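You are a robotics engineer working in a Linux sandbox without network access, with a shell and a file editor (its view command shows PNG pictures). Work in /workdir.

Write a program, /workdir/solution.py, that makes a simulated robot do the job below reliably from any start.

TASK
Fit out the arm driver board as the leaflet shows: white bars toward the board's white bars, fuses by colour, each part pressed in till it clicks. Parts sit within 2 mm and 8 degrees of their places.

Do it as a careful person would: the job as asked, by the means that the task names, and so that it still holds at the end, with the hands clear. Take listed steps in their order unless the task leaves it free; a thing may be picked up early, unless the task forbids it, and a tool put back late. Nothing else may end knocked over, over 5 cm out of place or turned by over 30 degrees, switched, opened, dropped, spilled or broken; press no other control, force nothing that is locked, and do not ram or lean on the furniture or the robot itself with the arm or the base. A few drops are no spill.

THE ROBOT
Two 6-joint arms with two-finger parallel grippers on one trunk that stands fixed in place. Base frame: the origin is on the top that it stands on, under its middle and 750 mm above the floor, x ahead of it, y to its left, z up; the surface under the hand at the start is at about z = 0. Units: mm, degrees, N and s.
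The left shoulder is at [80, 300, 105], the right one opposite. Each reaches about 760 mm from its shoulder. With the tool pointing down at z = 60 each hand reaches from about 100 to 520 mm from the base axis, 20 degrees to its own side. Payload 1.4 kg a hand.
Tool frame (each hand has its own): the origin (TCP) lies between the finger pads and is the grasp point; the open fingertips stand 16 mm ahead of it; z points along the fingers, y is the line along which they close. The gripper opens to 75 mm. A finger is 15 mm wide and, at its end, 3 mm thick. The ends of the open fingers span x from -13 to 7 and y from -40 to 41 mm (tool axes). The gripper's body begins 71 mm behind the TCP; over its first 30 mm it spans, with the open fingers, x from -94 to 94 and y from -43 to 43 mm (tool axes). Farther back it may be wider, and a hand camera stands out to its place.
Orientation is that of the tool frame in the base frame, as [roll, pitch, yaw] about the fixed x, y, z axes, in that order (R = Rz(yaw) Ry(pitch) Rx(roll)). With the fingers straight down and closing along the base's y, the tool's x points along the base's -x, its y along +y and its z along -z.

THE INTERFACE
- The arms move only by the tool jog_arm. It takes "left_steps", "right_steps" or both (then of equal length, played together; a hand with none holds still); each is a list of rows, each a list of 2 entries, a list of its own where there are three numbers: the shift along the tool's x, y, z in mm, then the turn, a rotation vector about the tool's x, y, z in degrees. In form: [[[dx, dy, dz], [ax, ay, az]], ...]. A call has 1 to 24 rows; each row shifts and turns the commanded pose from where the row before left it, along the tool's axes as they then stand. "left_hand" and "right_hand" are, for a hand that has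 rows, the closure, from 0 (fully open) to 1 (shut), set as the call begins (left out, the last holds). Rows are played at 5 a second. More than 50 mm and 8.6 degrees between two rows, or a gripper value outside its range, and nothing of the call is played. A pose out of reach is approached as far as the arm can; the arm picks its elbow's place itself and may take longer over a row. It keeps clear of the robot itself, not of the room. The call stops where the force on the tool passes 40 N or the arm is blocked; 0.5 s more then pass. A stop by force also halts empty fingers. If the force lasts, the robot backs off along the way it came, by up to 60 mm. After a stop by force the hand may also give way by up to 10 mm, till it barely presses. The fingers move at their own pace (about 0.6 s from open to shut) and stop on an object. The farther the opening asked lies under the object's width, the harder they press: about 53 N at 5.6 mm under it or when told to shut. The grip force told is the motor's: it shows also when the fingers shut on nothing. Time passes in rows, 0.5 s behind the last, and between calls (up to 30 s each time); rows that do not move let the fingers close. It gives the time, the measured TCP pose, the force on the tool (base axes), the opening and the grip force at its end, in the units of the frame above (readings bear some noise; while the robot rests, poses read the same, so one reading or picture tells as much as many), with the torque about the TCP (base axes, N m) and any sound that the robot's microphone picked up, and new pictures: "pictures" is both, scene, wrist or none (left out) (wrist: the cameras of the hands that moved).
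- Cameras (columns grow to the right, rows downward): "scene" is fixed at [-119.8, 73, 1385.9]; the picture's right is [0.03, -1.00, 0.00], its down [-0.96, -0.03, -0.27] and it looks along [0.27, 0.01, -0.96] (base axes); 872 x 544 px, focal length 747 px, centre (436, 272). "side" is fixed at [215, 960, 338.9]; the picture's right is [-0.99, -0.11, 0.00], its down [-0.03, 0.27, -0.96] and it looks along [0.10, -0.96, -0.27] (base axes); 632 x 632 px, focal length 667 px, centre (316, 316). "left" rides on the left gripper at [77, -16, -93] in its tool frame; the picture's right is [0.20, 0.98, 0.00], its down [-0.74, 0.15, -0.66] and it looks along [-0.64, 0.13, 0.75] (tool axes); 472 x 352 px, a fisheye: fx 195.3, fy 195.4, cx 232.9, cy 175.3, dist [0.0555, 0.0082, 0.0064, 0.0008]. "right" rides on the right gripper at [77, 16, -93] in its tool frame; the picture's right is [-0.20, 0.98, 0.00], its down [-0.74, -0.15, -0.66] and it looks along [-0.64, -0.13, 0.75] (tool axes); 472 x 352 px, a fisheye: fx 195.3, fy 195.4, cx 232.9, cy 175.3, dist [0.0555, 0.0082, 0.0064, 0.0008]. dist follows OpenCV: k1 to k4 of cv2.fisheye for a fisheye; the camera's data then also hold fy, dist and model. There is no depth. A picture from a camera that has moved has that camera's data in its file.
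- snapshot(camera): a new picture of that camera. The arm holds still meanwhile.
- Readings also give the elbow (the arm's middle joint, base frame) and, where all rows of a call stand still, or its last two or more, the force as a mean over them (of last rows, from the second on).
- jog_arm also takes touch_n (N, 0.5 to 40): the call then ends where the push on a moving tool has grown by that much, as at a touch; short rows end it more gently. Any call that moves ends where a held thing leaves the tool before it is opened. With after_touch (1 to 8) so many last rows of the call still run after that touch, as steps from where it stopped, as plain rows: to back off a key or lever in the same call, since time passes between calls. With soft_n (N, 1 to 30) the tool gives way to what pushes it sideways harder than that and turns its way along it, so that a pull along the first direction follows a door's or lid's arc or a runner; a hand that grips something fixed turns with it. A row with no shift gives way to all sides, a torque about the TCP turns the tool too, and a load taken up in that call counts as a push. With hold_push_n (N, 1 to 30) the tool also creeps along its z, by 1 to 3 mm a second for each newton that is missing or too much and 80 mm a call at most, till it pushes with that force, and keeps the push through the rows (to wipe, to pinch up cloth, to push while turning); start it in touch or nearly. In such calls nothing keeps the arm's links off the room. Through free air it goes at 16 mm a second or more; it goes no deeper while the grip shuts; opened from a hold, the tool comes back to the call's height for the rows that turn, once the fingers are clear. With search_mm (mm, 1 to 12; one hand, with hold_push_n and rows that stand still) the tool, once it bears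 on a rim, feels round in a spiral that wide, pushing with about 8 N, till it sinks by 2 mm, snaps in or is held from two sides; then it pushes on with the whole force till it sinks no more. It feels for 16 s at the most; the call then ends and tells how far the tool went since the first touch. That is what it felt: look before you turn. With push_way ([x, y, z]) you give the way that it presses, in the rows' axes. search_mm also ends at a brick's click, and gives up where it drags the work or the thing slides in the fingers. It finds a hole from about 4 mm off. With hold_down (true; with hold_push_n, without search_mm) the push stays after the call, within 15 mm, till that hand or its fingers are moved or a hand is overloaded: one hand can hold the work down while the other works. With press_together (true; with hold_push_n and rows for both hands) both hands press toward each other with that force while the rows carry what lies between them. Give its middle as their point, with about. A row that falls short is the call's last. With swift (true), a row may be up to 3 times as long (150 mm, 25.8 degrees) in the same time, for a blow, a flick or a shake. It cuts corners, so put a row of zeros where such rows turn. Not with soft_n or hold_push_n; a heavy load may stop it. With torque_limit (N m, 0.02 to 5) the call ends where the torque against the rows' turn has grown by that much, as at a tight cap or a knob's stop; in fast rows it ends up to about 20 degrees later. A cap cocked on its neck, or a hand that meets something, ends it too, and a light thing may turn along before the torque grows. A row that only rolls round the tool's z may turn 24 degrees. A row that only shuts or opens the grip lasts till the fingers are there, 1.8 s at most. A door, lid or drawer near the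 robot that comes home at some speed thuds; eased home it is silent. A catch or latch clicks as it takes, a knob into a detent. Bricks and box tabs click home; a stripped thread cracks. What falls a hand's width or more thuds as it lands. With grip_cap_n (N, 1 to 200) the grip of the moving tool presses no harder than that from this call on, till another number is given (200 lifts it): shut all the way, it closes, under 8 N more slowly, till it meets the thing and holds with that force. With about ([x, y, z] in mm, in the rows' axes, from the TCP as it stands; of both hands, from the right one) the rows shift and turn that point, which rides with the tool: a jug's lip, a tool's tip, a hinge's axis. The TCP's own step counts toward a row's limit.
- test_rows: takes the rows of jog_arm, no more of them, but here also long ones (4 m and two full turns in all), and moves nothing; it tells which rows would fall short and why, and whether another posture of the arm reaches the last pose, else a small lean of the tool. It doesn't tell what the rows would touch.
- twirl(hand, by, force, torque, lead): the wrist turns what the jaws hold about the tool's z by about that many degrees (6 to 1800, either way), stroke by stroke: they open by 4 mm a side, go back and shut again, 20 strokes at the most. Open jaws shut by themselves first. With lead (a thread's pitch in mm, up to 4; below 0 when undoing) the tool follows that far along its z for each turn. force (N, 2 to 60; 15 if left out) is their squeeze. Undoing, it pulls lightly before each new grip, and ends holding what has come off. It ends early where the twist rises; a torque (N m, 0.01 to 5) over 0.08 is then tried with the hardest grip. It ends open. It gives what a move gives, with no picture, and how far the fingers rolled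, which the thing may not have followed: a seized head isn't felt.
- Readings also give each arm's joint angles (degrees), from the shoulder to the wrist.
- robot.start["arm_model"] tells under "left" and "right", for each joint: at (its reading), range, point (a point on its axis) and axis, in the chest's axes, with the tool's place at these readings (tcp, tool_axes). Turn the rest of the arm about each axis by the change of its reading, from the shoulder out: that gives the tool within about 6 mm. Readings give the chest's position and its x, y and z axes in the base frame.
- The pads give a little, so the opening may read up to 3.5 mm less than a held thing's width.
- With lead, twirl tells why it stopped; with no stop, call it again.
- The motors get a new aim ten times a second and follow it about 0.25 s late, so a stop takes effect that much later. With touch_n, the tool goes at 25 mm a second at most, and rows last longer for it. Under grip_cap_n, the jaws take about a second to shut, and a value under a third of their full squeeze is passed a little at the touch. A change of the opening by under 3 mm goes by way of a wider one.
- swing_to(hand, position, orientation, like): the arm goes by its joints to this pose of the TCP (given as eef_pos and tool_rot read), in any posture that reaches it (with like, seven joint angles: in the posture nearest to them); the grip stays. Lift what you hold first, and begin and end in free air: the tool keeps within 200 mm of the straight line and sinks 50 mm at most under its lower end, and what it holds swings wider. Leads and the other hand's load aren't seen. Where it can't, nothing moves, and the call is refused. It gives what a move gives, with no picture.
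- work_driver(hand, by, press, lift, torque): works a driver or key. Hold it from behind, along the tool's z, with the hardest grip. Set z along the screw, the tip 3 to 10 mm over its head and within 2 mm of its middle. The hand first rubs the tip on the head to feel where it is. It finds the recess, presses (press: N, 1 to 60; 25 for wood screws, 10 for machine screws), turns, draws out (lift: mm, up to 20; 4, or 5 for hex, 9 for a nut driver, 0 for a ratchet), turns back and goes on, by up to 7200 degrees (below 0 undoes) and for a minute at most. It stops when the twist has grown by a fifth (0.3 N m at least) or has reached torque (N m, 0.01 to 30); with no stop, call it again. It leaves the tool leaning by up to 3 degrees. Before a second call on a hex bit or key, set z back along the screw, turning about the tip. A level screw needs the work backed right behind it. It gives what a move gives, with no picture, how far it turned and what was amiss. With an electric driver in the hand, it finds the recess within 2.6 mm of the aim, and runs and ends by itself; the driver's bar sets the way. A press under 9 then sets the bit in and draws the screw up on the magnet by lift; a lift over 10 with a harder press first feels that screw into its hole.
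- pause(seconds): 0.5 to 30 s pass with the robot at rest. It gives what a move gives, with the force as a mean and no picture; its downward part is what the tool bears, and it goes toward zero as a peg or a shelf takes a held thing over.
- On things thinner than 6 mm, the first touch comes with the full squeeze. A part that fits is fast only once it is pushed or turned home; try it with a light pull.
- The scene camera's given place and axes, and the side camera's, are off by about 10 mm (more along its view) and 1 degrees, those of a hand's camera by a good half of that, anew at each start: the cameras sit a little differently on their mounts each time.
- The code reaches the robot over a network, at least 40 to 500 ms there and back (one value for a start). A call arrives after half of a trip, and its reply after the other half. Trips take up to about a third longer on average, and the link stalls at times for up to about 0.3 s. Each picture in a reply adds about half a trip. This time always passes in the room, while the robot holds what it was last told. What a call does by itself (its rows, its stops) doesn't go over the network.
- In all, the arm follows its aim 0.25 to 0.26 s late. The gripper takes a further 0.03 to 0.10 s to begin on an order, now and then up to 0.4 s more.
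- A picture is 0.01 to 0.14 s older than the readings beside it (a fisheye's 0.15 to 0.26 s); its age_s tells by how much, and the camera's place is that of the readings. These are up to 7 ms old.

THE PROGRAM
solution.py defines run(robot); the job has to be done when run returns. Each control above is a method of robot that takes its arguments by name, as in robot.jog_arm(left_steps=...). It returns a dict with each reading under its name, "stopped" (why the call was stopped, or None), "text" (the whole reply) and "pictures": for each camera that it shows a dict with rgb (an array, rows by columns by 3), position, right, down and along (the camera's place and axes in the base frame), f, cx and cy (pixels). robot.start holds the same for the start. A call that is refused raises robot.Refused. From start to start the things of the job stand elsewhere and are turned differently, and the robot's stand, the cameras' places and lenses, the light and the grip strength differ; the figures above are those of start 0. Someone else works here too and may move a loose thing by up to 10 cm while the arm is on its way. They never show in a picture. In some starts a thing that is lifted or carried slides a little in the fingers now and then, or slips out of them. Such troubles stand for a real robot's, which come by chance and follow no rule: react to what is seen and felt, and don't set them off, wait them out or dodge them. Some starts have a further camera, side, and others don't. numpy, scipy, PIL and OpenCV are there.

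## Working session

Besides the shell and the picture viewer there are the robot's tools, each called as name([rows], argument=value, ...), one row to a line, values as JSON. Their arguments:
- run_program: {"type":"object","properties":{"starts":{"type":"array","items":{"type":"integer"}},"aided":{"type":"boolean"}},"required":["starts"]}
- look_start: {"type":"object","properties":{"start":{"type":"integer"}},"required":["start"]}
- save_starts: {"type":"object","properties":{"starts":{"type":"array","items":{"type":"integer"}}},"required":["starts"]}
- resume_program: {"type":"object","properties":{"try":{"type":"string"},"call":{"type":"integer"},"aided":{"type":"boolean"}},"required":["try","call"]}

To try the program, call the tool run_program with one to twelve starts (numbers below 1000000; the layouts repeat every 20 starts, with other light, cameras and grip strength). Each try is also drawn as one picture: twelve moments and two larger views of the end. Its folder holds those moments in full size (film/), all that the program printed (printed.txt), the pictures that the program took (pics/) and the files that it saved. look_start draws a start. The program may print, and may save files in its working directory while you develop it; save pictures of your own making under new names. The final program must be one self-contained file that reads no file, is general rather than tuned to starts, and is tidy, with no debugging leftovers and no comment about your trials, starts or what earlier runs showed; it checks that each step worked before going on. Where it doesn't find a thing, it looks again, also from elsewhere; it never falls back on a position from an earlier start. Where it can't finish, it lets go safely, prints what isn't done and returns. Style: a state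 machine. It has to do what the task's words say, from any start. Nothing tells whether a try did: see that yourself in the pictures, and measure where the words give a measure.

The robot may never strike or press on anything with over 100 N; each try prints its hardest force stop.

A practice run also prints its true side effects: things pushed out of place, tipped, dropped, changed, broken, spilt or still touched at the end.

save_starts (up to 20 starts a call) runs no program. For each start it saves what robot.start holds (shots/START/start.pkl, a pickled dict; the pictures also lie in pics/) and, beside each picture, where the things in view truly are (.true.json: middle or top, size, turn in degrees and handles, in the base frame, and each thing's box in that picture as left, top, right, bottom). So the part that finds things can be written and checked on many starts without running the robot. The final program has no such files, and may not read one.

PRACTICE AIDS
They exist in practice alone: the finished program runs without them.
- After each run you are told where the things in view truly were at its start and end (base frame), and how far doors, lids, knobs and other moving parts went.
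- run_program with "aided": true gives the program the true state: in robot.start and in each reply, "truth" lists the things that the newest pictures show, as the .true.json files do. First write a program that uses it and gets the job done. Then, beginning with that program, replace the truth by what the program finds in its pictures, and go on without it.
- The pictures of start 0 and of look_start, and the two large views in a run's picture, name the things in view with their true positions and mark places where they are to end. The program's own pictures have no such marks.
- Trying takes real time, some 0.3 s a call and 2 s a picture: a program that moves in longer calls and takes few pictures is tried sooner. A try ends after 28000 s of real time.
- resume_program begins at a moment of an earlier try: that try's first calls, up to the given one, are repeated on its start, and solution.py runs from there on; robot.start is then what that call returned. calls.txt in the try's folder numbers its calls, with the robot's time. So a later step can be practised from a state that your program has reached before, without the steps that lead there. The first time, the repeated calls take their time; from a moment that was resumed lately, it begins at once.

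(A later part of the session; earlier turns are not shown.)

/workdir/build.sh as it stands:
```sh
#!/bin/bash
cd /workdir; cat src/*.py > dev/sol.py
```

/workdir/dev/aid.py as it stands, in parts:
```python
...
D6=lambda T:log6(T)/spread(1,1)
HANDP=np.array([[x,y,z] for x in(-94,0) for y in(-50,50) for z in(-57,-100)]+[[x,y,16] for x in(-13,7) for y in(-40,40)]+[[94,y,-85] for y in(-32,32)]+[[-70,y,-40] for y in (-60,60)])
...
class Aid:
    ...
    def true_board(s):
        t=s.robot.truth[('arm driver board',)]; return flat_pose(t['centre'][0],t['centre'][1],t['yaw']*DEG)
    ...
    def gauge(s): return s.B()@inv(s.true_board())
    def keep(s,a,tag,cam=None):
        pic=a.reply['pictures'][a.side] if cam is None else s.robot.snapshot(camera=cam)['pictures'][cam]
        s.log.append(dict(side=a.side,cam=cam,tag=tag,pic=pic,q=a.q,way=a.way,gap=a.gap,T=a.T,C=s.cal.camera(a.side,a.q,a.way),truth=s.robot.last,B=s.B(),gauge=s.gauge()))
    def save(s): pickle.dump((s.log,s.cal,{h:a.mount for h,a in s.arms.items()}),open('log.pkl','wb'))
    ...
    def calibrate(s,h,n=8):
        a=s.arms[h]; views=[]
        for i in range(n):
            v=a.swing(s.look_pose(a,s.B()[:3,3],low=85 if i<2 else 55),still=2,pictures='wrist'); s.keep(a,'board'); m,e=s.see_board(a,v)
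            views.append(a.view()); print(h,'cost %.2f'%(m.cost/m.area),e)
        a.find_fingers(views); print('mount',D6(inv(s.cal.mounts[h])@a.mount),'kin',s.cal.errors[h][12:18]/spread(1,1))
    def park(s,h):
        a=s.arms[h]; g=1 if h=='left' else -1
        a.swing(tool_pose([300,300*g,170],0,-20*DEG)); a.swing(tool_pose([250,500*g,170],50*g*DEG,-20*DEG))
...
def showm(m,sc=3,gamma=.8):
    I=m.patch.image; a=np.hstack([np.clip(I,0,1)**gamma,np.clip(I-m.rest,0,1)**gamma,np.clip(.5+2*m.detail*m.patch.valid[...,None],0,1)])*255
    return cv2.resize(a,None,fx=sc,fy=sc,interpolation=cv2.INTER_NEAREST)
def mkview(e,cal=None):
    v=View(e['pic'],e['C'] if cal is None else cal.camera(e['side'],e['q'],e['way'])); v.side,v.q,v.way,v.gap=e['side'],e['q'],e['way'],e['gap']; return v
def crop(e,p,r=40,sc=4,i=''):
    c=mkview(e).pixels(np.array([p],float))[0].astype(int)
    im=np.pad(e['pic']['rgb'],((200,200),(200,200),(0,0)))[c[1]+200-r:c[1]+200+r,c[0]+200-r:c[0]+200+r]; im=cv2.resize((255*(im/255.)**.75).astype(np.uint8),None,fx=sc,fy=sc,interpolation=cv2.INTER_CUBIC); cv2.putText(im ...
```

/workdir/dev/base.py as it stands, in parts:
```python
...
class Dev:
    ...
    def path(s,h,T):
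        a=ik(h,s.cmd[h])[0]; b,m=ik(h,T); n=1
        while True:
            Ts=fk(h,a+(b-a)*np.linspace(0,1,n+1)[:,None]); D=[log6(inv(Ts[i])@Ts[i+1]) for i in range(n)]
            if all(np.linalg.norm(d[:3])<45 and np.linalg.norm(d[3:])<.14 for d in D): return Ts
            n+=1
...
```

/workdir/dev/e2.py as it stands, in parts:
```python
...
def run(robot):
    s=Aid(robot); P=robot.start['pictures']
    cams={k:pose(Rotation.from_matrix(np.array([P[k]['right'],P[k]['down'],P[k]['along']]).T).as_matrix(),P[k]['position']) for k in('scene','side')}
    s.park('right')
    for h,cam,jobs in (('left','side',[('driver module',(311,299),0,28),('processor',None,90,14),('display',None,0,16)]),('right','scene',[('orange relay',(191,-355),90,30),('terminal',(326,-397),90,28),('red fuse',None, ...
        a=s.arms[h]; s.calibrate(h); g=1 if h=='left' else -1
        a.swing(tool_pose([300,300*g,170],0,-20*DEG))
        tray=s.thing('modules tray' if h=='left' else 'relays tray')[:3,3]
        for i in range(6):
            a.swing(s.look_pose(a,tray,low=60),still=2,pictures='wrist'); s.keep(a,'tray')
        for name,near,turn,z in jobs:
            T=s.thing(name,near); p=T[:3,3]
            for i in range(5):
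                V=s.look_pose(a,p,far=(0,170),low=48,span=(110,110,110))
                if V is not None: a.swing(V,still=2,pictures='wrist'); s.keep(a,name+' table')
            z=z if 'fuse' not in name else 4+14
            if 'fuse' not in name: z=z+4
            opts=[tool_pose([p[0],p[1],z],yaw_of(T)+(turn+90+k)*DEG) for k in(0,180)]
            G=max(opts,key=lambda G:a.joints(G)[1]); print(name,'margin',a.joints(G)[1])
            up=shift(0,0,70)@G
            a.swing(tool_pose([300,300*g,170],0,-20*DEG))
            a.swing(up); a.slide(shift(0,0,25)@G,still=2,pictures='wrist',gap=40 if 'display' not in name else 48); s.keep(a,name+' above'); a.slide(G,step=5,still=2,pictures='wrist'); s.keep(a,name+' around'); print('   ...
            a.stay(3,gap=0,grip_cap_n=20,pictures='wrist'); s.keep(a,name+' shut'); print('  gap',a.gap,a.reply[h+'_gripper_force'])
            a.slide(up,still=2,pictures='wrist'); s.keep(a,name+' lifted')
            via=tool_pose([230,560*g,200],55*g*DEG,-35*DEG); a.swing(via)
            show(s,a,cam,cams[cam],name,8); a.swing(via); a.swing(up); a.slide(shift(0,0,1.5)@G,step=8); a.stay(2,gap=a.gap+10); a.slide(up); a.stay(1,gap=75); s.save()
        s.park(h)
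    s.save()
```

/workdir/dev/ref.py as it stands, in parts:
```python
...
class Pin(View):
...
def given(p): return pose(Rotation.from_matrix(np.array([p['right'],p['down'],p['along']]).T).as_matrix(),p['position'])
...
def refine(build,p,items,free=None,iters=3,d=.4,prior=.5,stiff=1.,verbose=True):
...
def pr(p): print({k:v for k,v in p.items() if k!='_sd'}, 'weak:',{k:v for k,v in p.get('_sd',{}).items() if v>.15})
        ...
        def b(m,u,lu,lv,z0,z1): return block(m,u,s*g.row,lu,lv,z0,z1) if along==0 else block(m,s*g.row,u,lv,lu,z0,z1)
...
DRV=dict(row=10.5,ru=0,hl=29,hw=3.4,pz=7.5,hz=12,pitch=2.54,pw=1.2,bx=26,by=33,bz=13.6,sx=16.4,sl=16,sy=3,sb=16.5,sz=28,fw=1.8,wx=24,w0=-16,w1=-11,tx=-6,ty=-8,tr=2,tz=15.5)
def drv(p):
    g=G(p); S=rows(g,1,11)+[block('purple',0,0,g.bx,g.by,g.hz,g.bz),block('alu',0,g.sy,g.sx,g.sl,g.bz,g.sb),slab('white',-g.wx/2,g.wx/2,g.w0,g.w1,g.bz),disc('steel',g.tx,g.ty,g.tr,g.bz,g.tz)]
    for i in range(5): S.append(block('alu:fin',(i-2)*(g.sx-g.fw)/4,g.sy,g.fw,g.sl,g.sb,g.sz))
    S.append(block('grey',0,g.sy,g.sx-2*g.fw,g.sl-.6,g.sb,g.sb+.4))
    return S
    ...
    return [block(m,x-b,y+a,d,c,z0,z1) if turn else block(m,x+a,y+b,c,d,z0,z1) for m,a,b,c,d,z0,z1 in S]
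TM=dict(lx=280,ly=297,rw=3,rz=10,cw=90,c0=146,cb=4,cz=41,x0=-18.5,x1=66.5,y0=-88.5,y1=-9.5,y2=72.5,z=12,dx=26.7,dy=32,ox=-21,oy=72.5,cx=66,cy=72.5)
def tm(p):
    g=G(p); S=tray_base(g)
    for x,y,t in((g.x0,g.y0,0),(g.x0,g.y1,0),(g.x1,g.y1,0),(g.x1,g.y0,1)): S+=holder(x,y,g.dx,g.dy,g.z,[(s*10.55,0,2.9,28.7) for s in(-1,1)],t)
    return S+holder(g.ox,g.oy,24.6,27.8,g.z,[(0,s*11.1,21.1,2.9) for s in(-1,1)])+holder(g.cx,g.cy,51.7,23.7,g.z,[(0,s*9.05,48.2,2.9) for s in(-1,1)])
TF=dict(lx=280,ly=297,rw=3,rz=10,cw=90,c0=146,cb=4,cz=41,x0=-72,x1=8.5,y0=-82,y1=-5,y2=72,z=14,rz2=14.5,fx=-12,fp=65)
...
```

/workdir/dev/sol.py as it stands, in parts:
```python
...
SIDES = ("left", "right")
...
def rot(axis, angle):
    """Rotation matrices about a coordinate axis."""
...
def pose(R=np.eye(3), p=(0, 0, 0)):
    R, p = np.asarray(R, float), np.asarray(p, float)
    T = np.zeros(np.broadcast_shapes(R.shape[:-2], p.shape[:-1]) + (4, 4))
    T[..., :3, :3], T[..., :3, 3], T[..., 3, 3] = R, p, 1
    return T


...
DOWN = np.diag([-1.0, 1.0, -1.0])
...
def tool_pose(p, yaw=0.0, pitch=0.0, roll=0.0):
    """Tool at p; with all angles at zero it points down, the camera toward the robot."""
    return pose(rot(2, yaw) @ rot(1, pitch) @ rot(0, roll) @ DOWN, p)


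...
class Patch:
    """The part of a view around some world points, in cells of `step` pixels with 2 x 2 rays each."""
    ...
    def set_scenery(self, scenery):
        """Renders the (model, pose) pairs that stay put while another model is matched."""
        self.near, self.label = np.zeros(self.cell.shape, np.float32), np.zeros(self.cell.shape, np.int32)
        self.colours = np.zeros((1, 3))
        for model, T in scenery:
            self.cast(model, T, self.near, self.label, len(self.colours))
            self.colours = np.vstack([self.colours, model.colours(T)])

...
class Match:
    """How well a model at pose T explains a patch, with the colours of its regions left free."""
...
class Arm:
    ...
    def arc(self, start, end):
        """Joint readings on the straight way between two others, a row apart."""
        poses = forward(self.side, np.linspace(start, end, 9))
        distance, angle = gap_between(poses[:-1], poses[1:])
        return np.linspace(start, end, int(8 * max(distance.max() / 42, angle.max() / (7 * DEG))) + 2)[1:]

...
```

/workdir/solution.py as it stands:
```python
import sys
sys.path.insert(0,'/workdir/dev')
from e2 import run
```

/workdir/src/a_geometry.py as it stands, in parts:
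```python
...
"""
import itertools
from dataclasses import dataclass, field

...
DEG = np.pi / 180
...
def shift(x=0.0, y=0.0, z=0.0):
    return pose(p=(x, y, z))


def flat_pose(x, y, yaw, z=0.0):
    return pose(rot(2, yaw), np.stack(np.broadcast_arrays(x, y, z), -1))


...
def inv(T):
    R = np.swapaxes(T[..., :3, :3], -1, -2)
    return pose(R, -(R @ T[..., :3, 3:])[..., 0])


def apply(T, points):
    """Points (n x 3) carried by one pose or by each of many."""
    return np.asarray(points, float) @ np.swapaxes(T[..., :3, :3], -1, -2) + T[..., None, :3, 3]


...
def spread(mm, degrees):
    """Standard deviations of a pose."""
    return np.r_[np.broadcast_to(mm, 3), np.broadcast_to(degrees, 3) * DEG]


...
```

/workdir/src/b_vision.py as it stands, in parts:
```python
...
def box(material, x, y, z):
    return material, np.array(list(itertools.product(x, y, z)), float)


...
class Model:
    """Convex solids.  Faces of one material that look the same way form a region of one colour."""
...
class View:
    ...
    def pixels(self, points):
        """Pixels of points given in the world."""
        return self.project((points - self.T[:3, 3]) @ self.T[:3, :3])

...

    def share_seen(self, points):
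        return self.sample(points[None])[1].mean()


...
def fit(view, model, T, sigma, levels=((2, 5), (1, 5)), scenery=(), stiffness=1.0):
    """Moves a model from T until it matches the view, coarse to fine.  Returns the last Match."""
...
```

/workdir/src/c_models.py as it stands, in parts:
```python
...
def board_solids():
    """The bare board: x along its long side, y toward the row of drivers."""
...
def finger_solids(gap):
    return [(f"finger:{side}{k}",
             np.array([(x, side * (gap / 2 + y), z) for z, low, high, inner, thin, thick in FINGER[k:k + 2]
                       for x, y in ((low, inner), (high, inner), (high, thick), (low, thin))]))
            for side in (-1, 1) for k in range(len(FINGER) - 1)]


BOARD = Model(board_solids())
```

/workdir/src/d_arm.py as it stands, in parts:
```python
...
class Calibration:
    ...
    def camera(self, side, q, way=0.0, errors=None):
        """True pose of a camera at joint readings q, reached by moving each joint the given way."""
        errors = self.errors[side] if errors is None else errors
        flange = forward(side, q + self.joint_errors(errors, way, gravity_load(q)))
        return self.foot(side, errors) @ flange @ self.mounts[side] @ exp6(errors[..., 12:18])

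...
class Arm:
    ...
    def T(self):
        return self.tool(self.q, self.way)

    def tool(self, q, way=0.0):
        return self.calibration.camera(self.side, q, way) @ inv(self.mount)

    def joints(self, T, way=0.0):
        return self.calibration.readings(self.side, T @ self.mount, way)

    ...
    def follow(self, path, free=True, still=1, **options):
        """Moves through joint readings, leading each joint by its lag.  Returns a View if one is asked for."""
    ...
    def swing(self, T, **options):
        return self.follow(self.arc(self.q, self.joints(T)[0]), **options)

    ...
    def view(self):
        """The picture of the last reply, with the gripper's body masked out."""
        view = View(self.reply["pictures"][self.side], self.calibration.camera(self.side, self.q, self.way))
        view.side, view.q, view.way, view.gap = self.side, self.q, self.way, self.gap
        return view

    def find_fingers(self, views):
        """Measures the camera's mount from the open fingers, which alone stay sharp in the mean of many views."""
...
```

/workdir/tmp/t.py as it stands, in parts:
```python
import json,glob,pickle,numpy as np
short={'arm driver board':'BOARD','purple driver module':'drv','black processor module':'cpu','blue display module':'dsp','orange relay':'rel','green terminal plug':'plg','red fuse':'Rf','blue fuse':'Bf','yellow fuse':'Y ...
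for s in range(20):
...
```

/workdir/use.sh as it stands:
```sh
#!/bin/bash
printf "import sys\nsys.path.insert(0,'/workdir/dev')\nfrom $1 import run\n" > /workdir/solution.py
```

View /workdir/tmp/a.png

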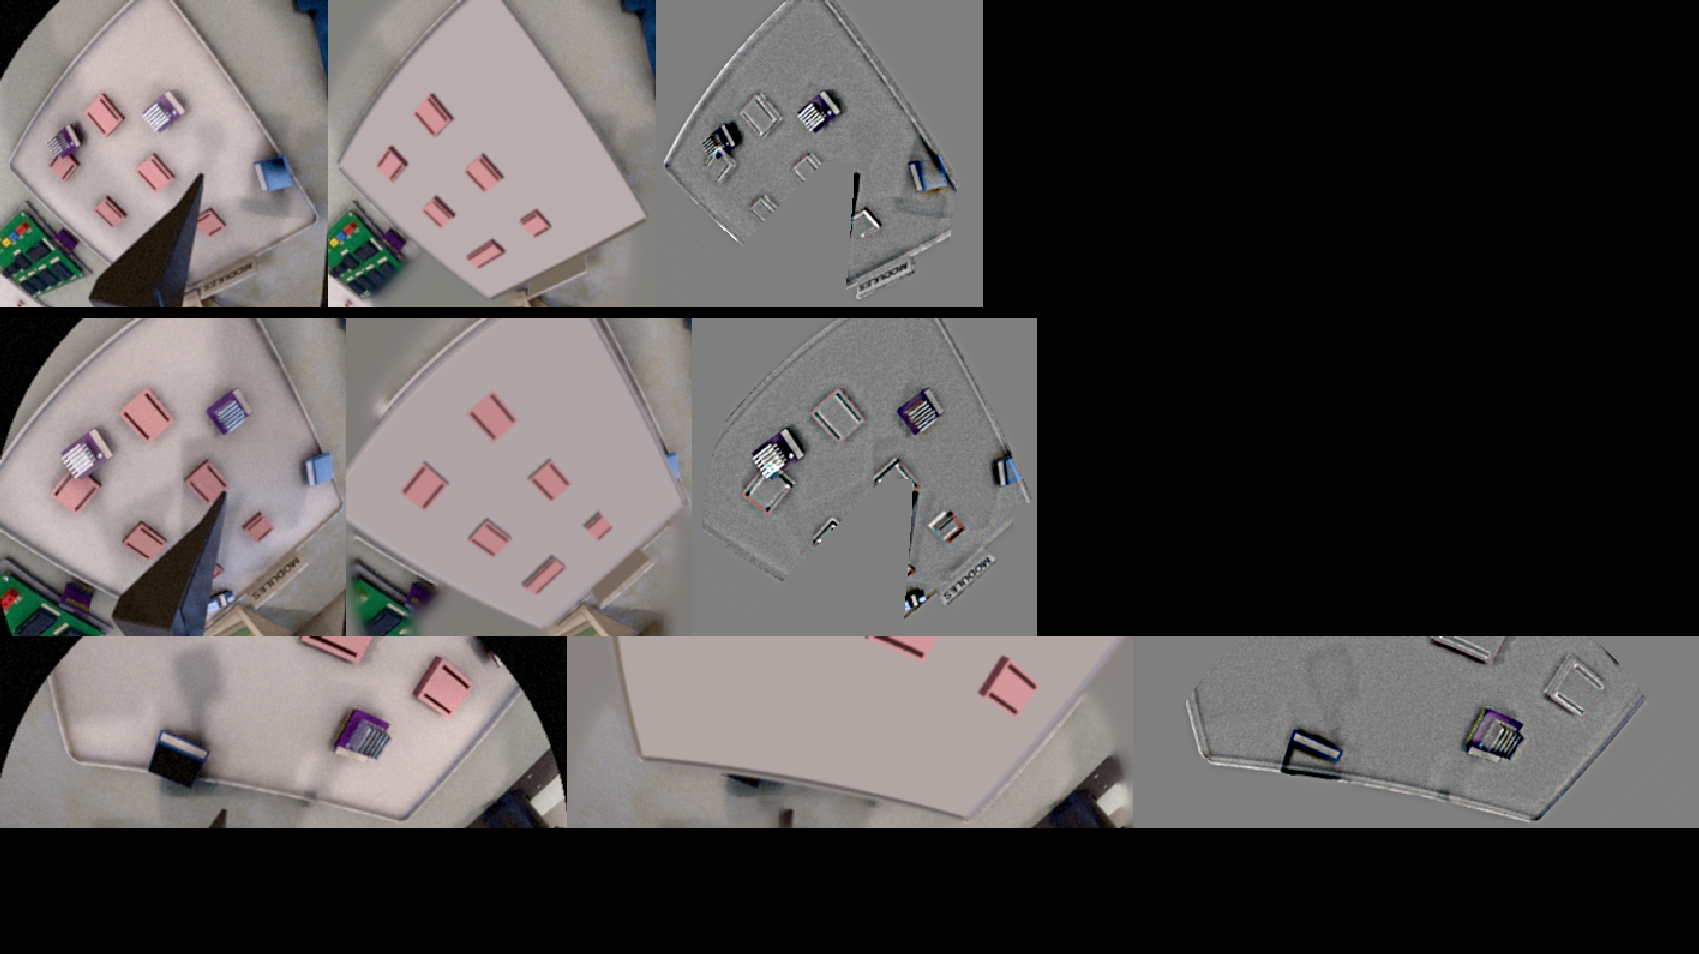

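```bash
cd /workdir; export OMP_NUM_THREADS=1 OPENBLAS_NUM_THREADS=1; python - <<'E'
s=open('src/b_vision.py').read()
s=s.replace('''    def share_seen(self, points):''','''    def hide(self, model, T, margin):
        """A copy of the view in which a model, grown by some pixels, is masked out."""
        mask = np.zeros(self.valid.shape, np.uint8)
        for corners in np.split(self.pixels(apply(T, model.points)), model.starts[1:]):
            cv2.fillConvexPoly(mask, cv2.convexHull(corners.round().astype(np.int32)), 1)
        view = copy.copy(self)
        view.valid = self.valid * (1 - cv2.dilate(mask, np.ones((2 * margin + 1,) * 2, np.uint8)))
        return view

    def share_seen(self, points):''')
open('src/b_vision.py','w').write(s)
s=open('src/a_geometry.py').read().replace("import itertools\n","import copy\nimport itertools\n"); open('src/a_geometry.py','w').write(s)
s=open('src/c_models.py').read().replace("BOARD = Model(board_solids())\n",'''BOARD = Model(board_solids())
PALM = Model([box("finger", (-94, 12), (y, y + 31), (-75, -51)) for y in (-62, -31, 0, 31)])
''')
open('src/c_models.py','w').write(s)
s=open('src/d_arm.py').read()
s=s.replace('''        view.side, view.q, view.way, view.gap = self.side, self.q, self.way, self.gap
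        return view
''','''        view.side, view.q, view.way, view.gap = self.side, self.q, self.way, self.gap
        view.fingers = Model(finger_solids(self.gap)), self.T
        return view.hide(PALM, self.T, 3)
''')
open('src/d_arm.py','w').write(s)
s=open('dev/aid.py').read()
s=s.replace("v.side,v.q,v.way,v.gap=e['side'],e['q'],e['way'],e['gap']; return v","v.side,v.q,v.way,v.gap=e['side'],e['q'],e['way'],e['gap']\n    T=v.T@inv(mount) if mount is not None else v.T@inv(e['C'])@e['T']; v.fingers=Model(finger_solids(v.gap)),T; return v.hide(PALM,T,3)").replace("def mkview(e,cal=None):","def mkview(e,cal=None,mount=None):")
open('dev/aid.py','w').write(s)
s=open('dev/ref.py').read()
s=s.replace("z=12,dx=26.7,dy=32,ox=-21,oy=72.5,cx=66,cy=72.5)","z=12,dx=28.5,dy=33.5,ox=-25,oy=74,cx=65,cy=73.5,osx=26.5,osy=29.5,csx=53.5,csy=25.5,sw=2.9,ri=6)")
s=s.replace("(s*10.55,0,2.9,28.7)","(s*10.55,0,g.sw,28.7)").replace("24.6,27.8,g.z,[(0,s*11.1,21.1,2.9)","g.osx,g.osy,g.z,[(0,s*11.1,21.1,g.sw)").replace("51.7,23.7,g.z,[(0,s*9.05,48.2,2.9)","g.csx,g.csy,g.z,[(0,s*9.05,48.2,g.sw)")
open('dev/ref.py','w').write(s)
E
./build.sh; cat > tmp/r1.py <<'E'
import sys; sys.path.insert(0,'/workdir/dev')
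from ref import *
L=pickle.load(open('/workdir/runs/006_start2/log.pkl','rb'))[0]; items=[]; ims=[]
for e in L:
    if e['tag'] in('tray','driver module table','processor table'):
        v=mkview(e); v=v.hide(*v.fingers,3); T=e['gauge']@flat_pose(360,225,-90*DEG)@shift(-1,6,-1.5); m=fit(v,Model(tm(TM)),T,spread(5,.1),((3,8),(2,5),(1,4)),stiffness=3); items.append(dict(view=v,T=m.T,T0=T,sig=spread(1,.1)))
        ims.append(255*v.image*(.4+.6*v.valid[...,None]))
p=refine(tm,TM,items[:16],free=[k for k in TM if k not in('y2','lx','ri','cb')],iters=6,stiff=3); pr(p); pickle.dump(p,open('/workdir/tmp/TM.pkl','wb'))
for e in items[:16]: print(D6(inv(e['T0'])@e['T']))
save('a',[showm(items[i]['m'],1.3) for i in(3,7)]+[np.hstack(ims[:3])],1)
e=L[15]; save('b',[crop(L[i],apply(L[i]['gauge'],[p])[0],45,5) for i,p in((15,(215,360,5)),(16,(300,365,5)),(14,(215,250,5)))])
E
python tmp/r1.py
```

```text
it 0 cost 0.557 max step 0.40 oy
it 1 cost 0.544 max step 0.24 ox
it 2 cost 0.539 max step 0.34 cw
it 3 cost 0.536 max step 0.33 cw
it 4 cost 0.536 max step 0.22 cw
it 5 cost 0.536 max step 0.19 cw
{'lx': 280, 'ly': 297.06, 'rw': 2.67, 'rz': 9.52, 'cw': 91.57, 'c0': 146.69, 'cb': 4, 'cz': 40.14, 'x0': -17.87, 'x1': 65.87, 'y0': -88.76, 'y1': -9.33, 'y2': 72.5, 'z': 11.79, 'dx': 29.04, 'dy': 33.58, 'ox': -25.87, 'oy': 74.88, 'cx': 65.39, 'cy': 74.0, 'osx': 26.79, 'osy': 29.71, 'csx': 53.56, 'csy': 25.95, 'sw': 2.3, 'ri': 6} weak: {}
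[-0.19 -0.15 -0.68 -0.6   0.87 -0.82]
[-0.56 -0.54 -2.13 -0.27 -0.68 -0.42]
[-3.1  -5.75 -0.12 -0.02  1.24 -0.4 ]
[-0.47 -1.96  0.07 -0.36 -0.28 -0.21]
[-0.01 -1.47 -1.18  0.36 -0.35 -0.74]
[ 0.12 -0.14 -0.39 -0.13 -0.46 -0.42]
[-0.57  0.13 -1.15 -0.81 -1.33 -0.35]
[ 1.47 -2.07  0.44 -0.92 -1.28 -0.51]
[ 0.9   1.73 -1.88  0.51  0.51 -0.6 ]
[-0.13 -0.8   0.03  0.07  0.19 -0.6 ]
[ 0.83 -0.12 -0.85  0.35 -0.17 -0.43]
[-0.8  -4.1  -0.22 -0.89  1.63 -0.28]
[ 0.53 -1.95 -0.35 -0.39 -0.45 -0.78]
[-0.17  3.95 -5.25 -0.14  1.03  0.07]
[ 1.89 -2.61 -0.88 -0.08 -0.46 -0.95]
[-1.51 -6.03 -0.04 -0.92 -0.14 -0.88]
```

View /workdir/tmp/a.png

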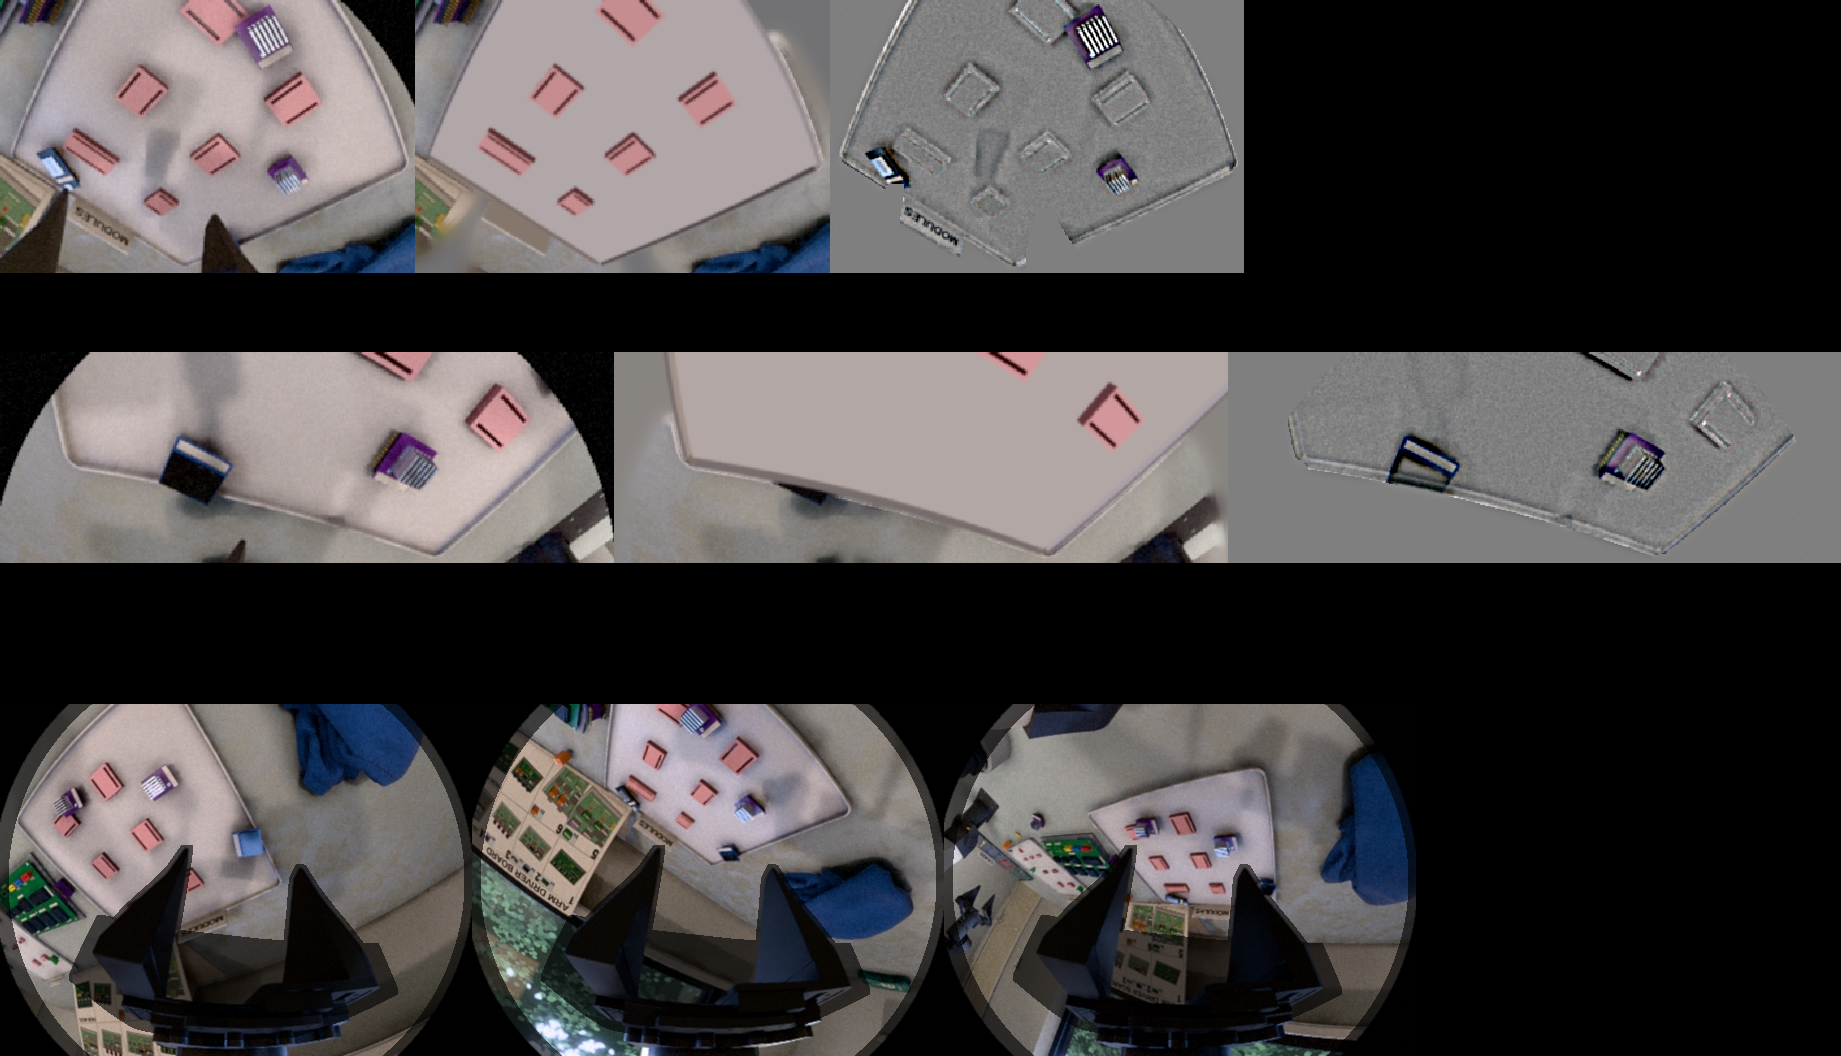

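```bash
cd /workdir; export OMP_NUM_THREADS=1 OPENBLAS_NUM_THREADS=1; python - <<'E'
s=open('src/c_models.py').read()
a=s.index("PALM = Model"); s=s[:a]
s=s.replace('''BOARD = Model(board_solids())''','''def palm_model(gap):
    """What else of the gripper shows in its own camera."""
    roots = [box("finger", (-88, 9), (side * gap / 2, side * (gap / 2 + 23)), (-72, -54)) for side in (-1, 1)]
    return Model(roots + [box("finger", (-94, 13), (y, y + 31), (-85, -67)) for y in (-62, -31, 0, 31)])


BOARD = Model(board_solids())''')
open('src/c_models.py','w').write(s)
s=open('src/d_arm.py').read().replace("view.hide(PALM, self.T, 3)","view.hide(palm_model(self.gap), self.T, 3)"); open('src/d_arm.py','w').write(s)
s=open('dev/aid.py').read().replace("v.hide(PALM,T,3)","v.hide(palm_model(v.gap),T,3)"); open('dev/aid.py','w').write(s)
E
./build.sh; cat >> dev/ref.py <<'E'
def search(v,M,T,rng=(4,4,0),step=4,cell=2,scenery=(),frame=None):
    """translation search with the paint's colours"""
    R=np.eye(3) if frame is None else frame; P=Patch(v,apply(T,M.points),int(max(rng)*step*v.focal[0]/np.linalg.norm(T[:3,3]-v.T[:3,3]))+10,cell); best=[]
    gain=np.median(P.image)/.5
    for d in itertools.product(*[range(-r,r+1) for r in rng]):
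        U=pose(p=R@np.array(d)*step)@T; P.set_scenery([(m,U@inv(T)@S) for m,S in scenery]); m=Match(P,M,U,1e4)
        best.append((((m.rest**2).sum(-1)**.5*m.cover).sum()/m.cover.sum(),d,U))
    return min(best,key=lambda b:b[0])[2]
def table_items(L,tag,M,T0,sig=spread(8,3)):
    out=[]; T=None
    for e in L:
        if e['tag'] in tag:
            v=mkview(e); v=v.hide(*v.fingers,2)
            if T is None: T=search(v,M,e['gauge']@T0,(4,4,0),3,1)
            m=fit(v,M,T,sig,((2,6),(1,8))); out.append(dict(view=v,T=m.T,sig=spread(3,1.5))); print(e['tag'],D6(inv(e['gauge']@T0)@m.T),'%.2f'%(m.cost/m.area))
    return out
def hand_items(L,name,M,Tw,cams):
    out=[]; Gp=None
    for e in L:
        if e['tag']==name+' shut': Gp=inv(e['T'])@Tw
        if e['tag'] in(name+' shut',name+' lifted',name+' hand'):
            v=mkview(e); m=fit(v,M,e['T']@Gp,spread(4,2),((2,6),(1,8)) if 'shut' in e['tag'] else ((1,8),),[v.fingers]); print(e['tag'],D6(inv(e['T']@Gp)@m.T),'%.2f'%(m.cost/m.area))
            if 'hand' not in e['tag']: Gp=inv(e['T'])@m.T
            out.append(dict(view=v,T=m.T,scenery=[v.fingers],sig=spread(3,1.5),w=.3))
        if e['tag']==name and e['cam']:
            v=Pin(e['pic'],given(e['pic'])); F=Model(finger_solids(e['gap'])); T=e['T']@Gp
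            T=search(v,M,T,(6,6,0),4,4,[(F,e['T'])],v.T[:3,:3])
            for lv in(((4,8),),((4,8),),((2,8),),((2,6),),((1,6),)): m=fit(v,M,T,spread(10,3),lv,[(F,T@inv(Gp))],3); T=m.T
            print('side',D6(inv(e['T']@Gp)@T),'%.2f'%(m.cost/m.area)); out.append(dict(view=v,T=T,scenery=[(F,T@inv(Gp))],w=.3,sig=spread(3,1.5)))
    return out
def grid(items,name='a',px=130,cols=4):
    ims=[showm(e['m'],px/max(e['m'].patch.width,e['m'].patch.height)) for e in items]; save(name,ims,cols)
E
cat > tmp/r2.py <<'E'
import sys; sys.path.insert(0,'/workdir/dev')
from ref import *
L=pickle.load(open('/workdir/runs/006_start2/log.pkl','rb'))[0]
M=Model(drv(DRV)); it=table_items(L,('driver module table','driver module above'),M,flat_pose(311,299,np.pi,4)); it+=hand_items(L,'driver module',M,it[-1]['T'],None)
p=refine(drv,DRV,it,free=[k for k in DRV if k not in('bx','pitch','sz')],iters=5); pr(p); pickle.dump(p,open('/workdir/tmp/DRV.pkl','wb')); grid(it,px=170,cols=3)
E
python tmp/r2.py
```

```text
driver module table [-2.65 -9.2   1.09  4.7   3.61  3.41] 1.43
driver module table [-6.24 -3.31  9.94  9.74 -9.26  4.93] 1.52
driver module table [ -7.98 -21.31  -9.67  -0.1    7.25  -0.85] 1.37
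driver module table [ -5.48  -7.29 -12.34  -0.85   0.93   0.68] 1.58
driver module table [ -5.95 -14.67  -3.68  -0.57   4.55  -7.28] 1.38
driver module above [ -5.83 -12.7   -4.7    4.44   3.97  -2.02] 1.32
driver module shut [ 6.29 -5.92 -9.31  7.03  0.32 -0.05] 1.56
driver module lifted [ 2.26 -0.5  -1.3   3.51 -2.5   4.46] 2.11
driver module hand [ 0.37 -2.4  -4.26  3.74  0.5   0.57] 1.91
side [ -3.91  -8.86 -21.35 -18.42  14.78   8.57] 1.55
driver module hand [ 0.35 -1.77 -2.14  0.55 -0.27  0.96] 2.84
side [-4.82  5.46 -6.71  4.86 -1.45 -2.33] 1.26
driver module hand [-0.3   2.32 -0.33  3.84  1.11 -1.17] 1.45
side [  4.13   3.7   27.28 -12.59  14.12  -2.5 ] 1.72
driver module hand [-0.07  0.18  2.08 -3.65  0.46 -0.54] 1.59
side [-4.13  5.76  3.85  2.17 -3.94 16.89] 2.20
driver module hand [ 0.12 -5.1  -5.36 -2.87  2.53  1.2 ] 2.54
side [ 4.25 25.28 -4.06  5.46 -2.06 -5.12] 1.72
it 0 cost 1.698 max step 0.80 wx
it 1 cost 1.684 max step 0.75 wx
it 2 cost 1.672 max step 0.42 wx
it 3 cost 1.667 max step 0.19 tz
it 4 cost 1.657 max step 0.23 tx
{'row': 10.58, 'ru': 0.25, 'hl': 29.55, 'hw': 3.75, 'pz': 7.16, 'hz': 11.99, 'pitch': 2.54, 'pw': 1.19, 'bx': 26, 'by': 33.18, 'bz': 13.64, 'sx': 16.54, 'sl': 15.97, 'sy': 3.01, 'sb': 16.51, 'sz': 28, 'fw': 2.25, 'wx': 25.92, 'w0': -16.33, 'w1': -11.34, 'tx': -6.7, 'ty': -8.94, 'tr': 1.93, 'tz': 14.65} weak: {'ty': 0.17}
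```

View /workdir/tmp/a.png

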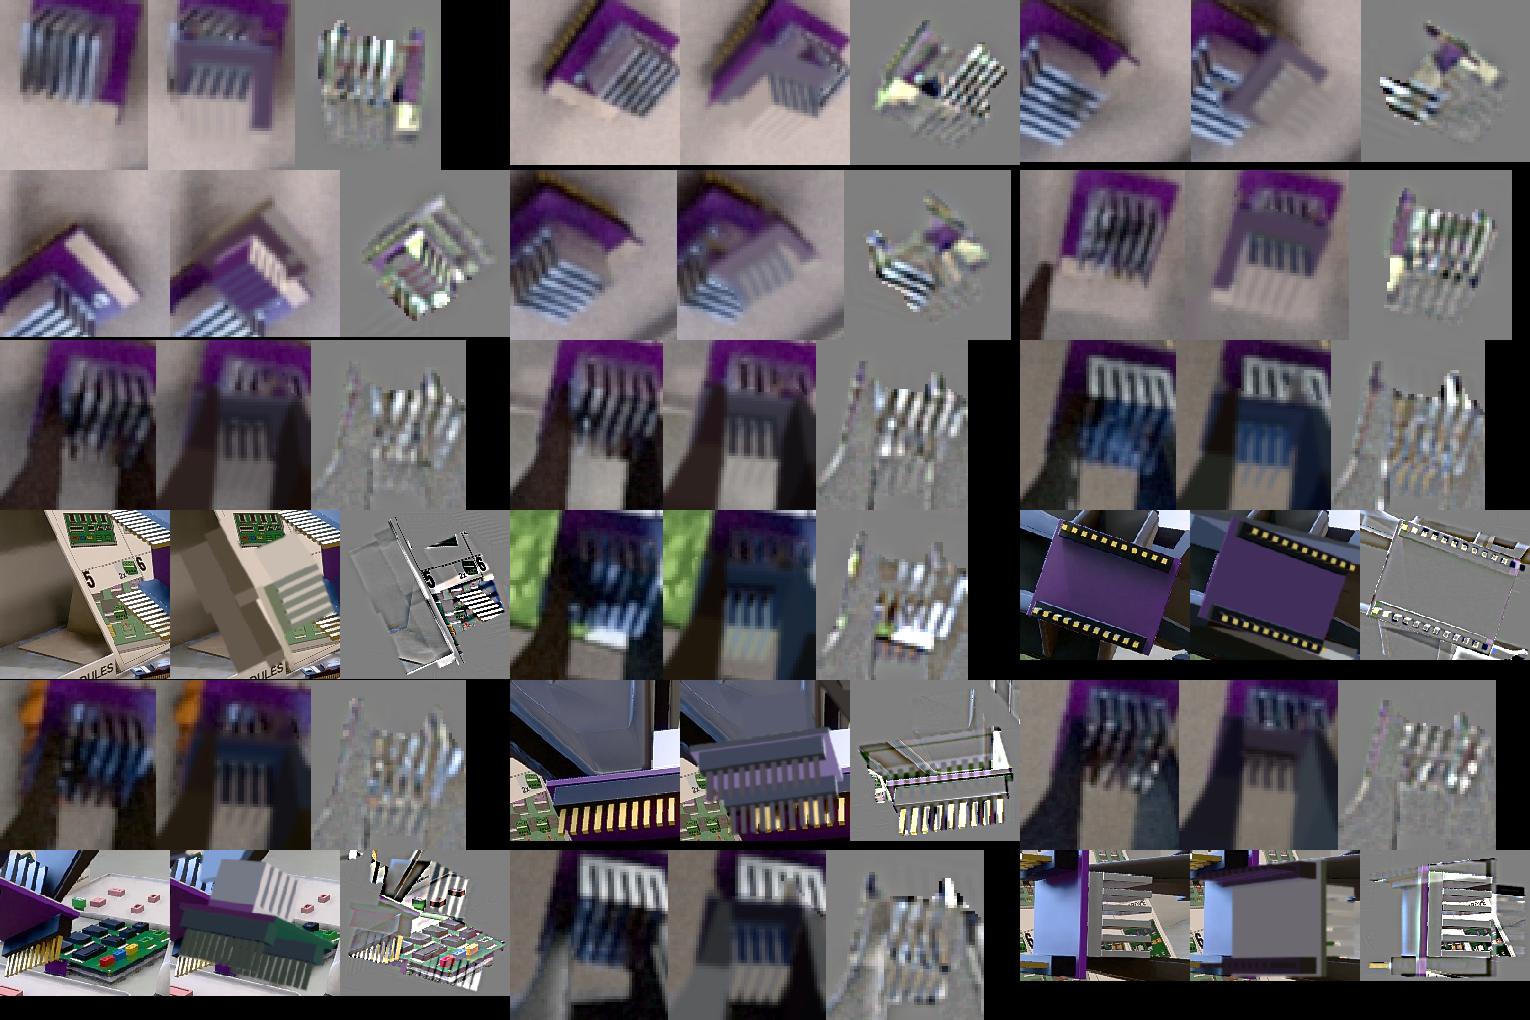

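```bash
cd /workdir; cat > dev/e3.py <<'E'
from aid import *
def survey_poses(h):
    g=1 if h=='left' else -1
    return [tool_pose([60+r*np.cos(a*DEG),300*g+g*r*np.sin(a*DEG),z],g*(a+t)*DEG,-4*DEG) for r,a,t,z in((340,0,0,170),(370,-32,-20,170),(380,-60,-15,170),(240,-50,-10,160),(220,0,0,160),(240,55,10,160),(370,65,10,170),(370,32,15,170))]
def near_views(s,a,p,n):
    r=s.rng; N=3000
    Ts=pose(rot(2,r.uniform(-np.pi,np.pi,N))@rot(1,r.uniform(-40,25,N)*DEG)@rot(0,r.uniform(-20,20,N)*DEG)@DOWN,p*[1,1,0]+r.uniform([-90,-90,55],[90,90,90],(N,3)))
    C=Ts@a.mount; v=apply(inv(C),[p])[:,0]; d=np.linalg.norm(v,axis=1); q,m=a.joints(Ts); P=apply(Ts,HANDP)
    ok=(m>.06)&(v[:,1]<-.22*d)&(v[:,1]>-.6*d)&(abs(v[:,0])<.45*d)&(P[...,2].min(1)>45)&((P[...,0]-.45*P[...,2]<s.wall)|(abs(P[...,1]-s.ly)>250)&(P[...,0]<680)).all(1)&(np.hypot(P[...,0],P[...,1]).min(1)>70)&(d<210)
    idx=np.flatnonzero(ok); out=[]; dirs=[]
    for k in range(n):
        if not len(idx): break
        u=(C[idx,:3,3]-p)/d[idx,None]; sc=-d[idx]/100+.7*u[:,2]-.12*abs(q[idx]-a.q).sum(1)+(np.min([np.linalg.norm(u-w,axis=1) for w in dirs],0).clip(0,.7)*2 if dirs else 0)
        i=sc.argmax(); out.append(Ts[idx[i]]); dirs.append(u[i])
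    return out
def hop(a,T,**k):
    P=apply(a.tool(a.arc(a.q,a.joints(T)[0])),HANDP)
    if P[...,2].min()<44 or np.linalg.norm(T[:3,3]-a.T[:3,3])>120:
        g=1 if a.side=='left' else -1; m=(a.T[:3,3]+T[:3,3])/2; az=np.arctan2(m[1]-300*g,m[0]-60); r=min(np.hypot(m[0]-60,m[1]-300*g),340); r=max(r,220)
        q=a.joints(tool_pose([60+r*np.cos(az),300*g+r*np.sin(az),140],az))[0]; q[5]=(a.q[5]+a.joints(T)[0][5])/2; a.follow(a.arc(a.q,q),still=0)
    return a.swing(T,**k)
def run(robot):
    s=Aid(robot)
    for t in s.things: t['start']=1
    s.park('right')
    for h in SIDES:
        a=s.arms[h]
        for T in survey_poses(h): a.swing(T,still=2,pictures='wrist'); s.keep(a,'survey')
        a.swing(survey_poses(h)[0]); s.calibrate(h)
        TM=[t for t in s.things if 'modules tray' in t['name']]; s.wall=470-(50 if TM and TM[0]['centre'][0]<320 else 0); s.ly=s.true_board()[1,3]
        seen={}
        for t in s.things+[t for e in s.log for t in e['truth']]:
            if max(t['size'])<60 and 'plug' not in t['name'].replace('terminal plug','') and all(np.hypot(*(np.array(c[:2])-t['centre'][:2]))>12 for c in seen): seen[tuple(t['centre'])]=t
        for t in sorted(seen.values(),key=lambda t:t['centre'][1]):
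            if (t['centre'][1]>0)!=(h=='left'): continue
            p=apply(s.gauge(),[t['centre']])[0]
            for T in near_views(s,a,p,2): hop(a,T,still=2,pictures='wrist'); s.keep(a,'near '+t['name']); s.log[-1]['thing']=t
        hop(a,survey_poses(h)[0]); s.park(h)
    s.save()
E
sed -i "s/print(h,'cost %.2f'%(m.cost\/m.area),e)/i>=n-2 and print(h,'cost %.2f'%(m.cost\/m.area),e)/" dev/aid.py; ./use.sh e3
```

```text
(no output)
```

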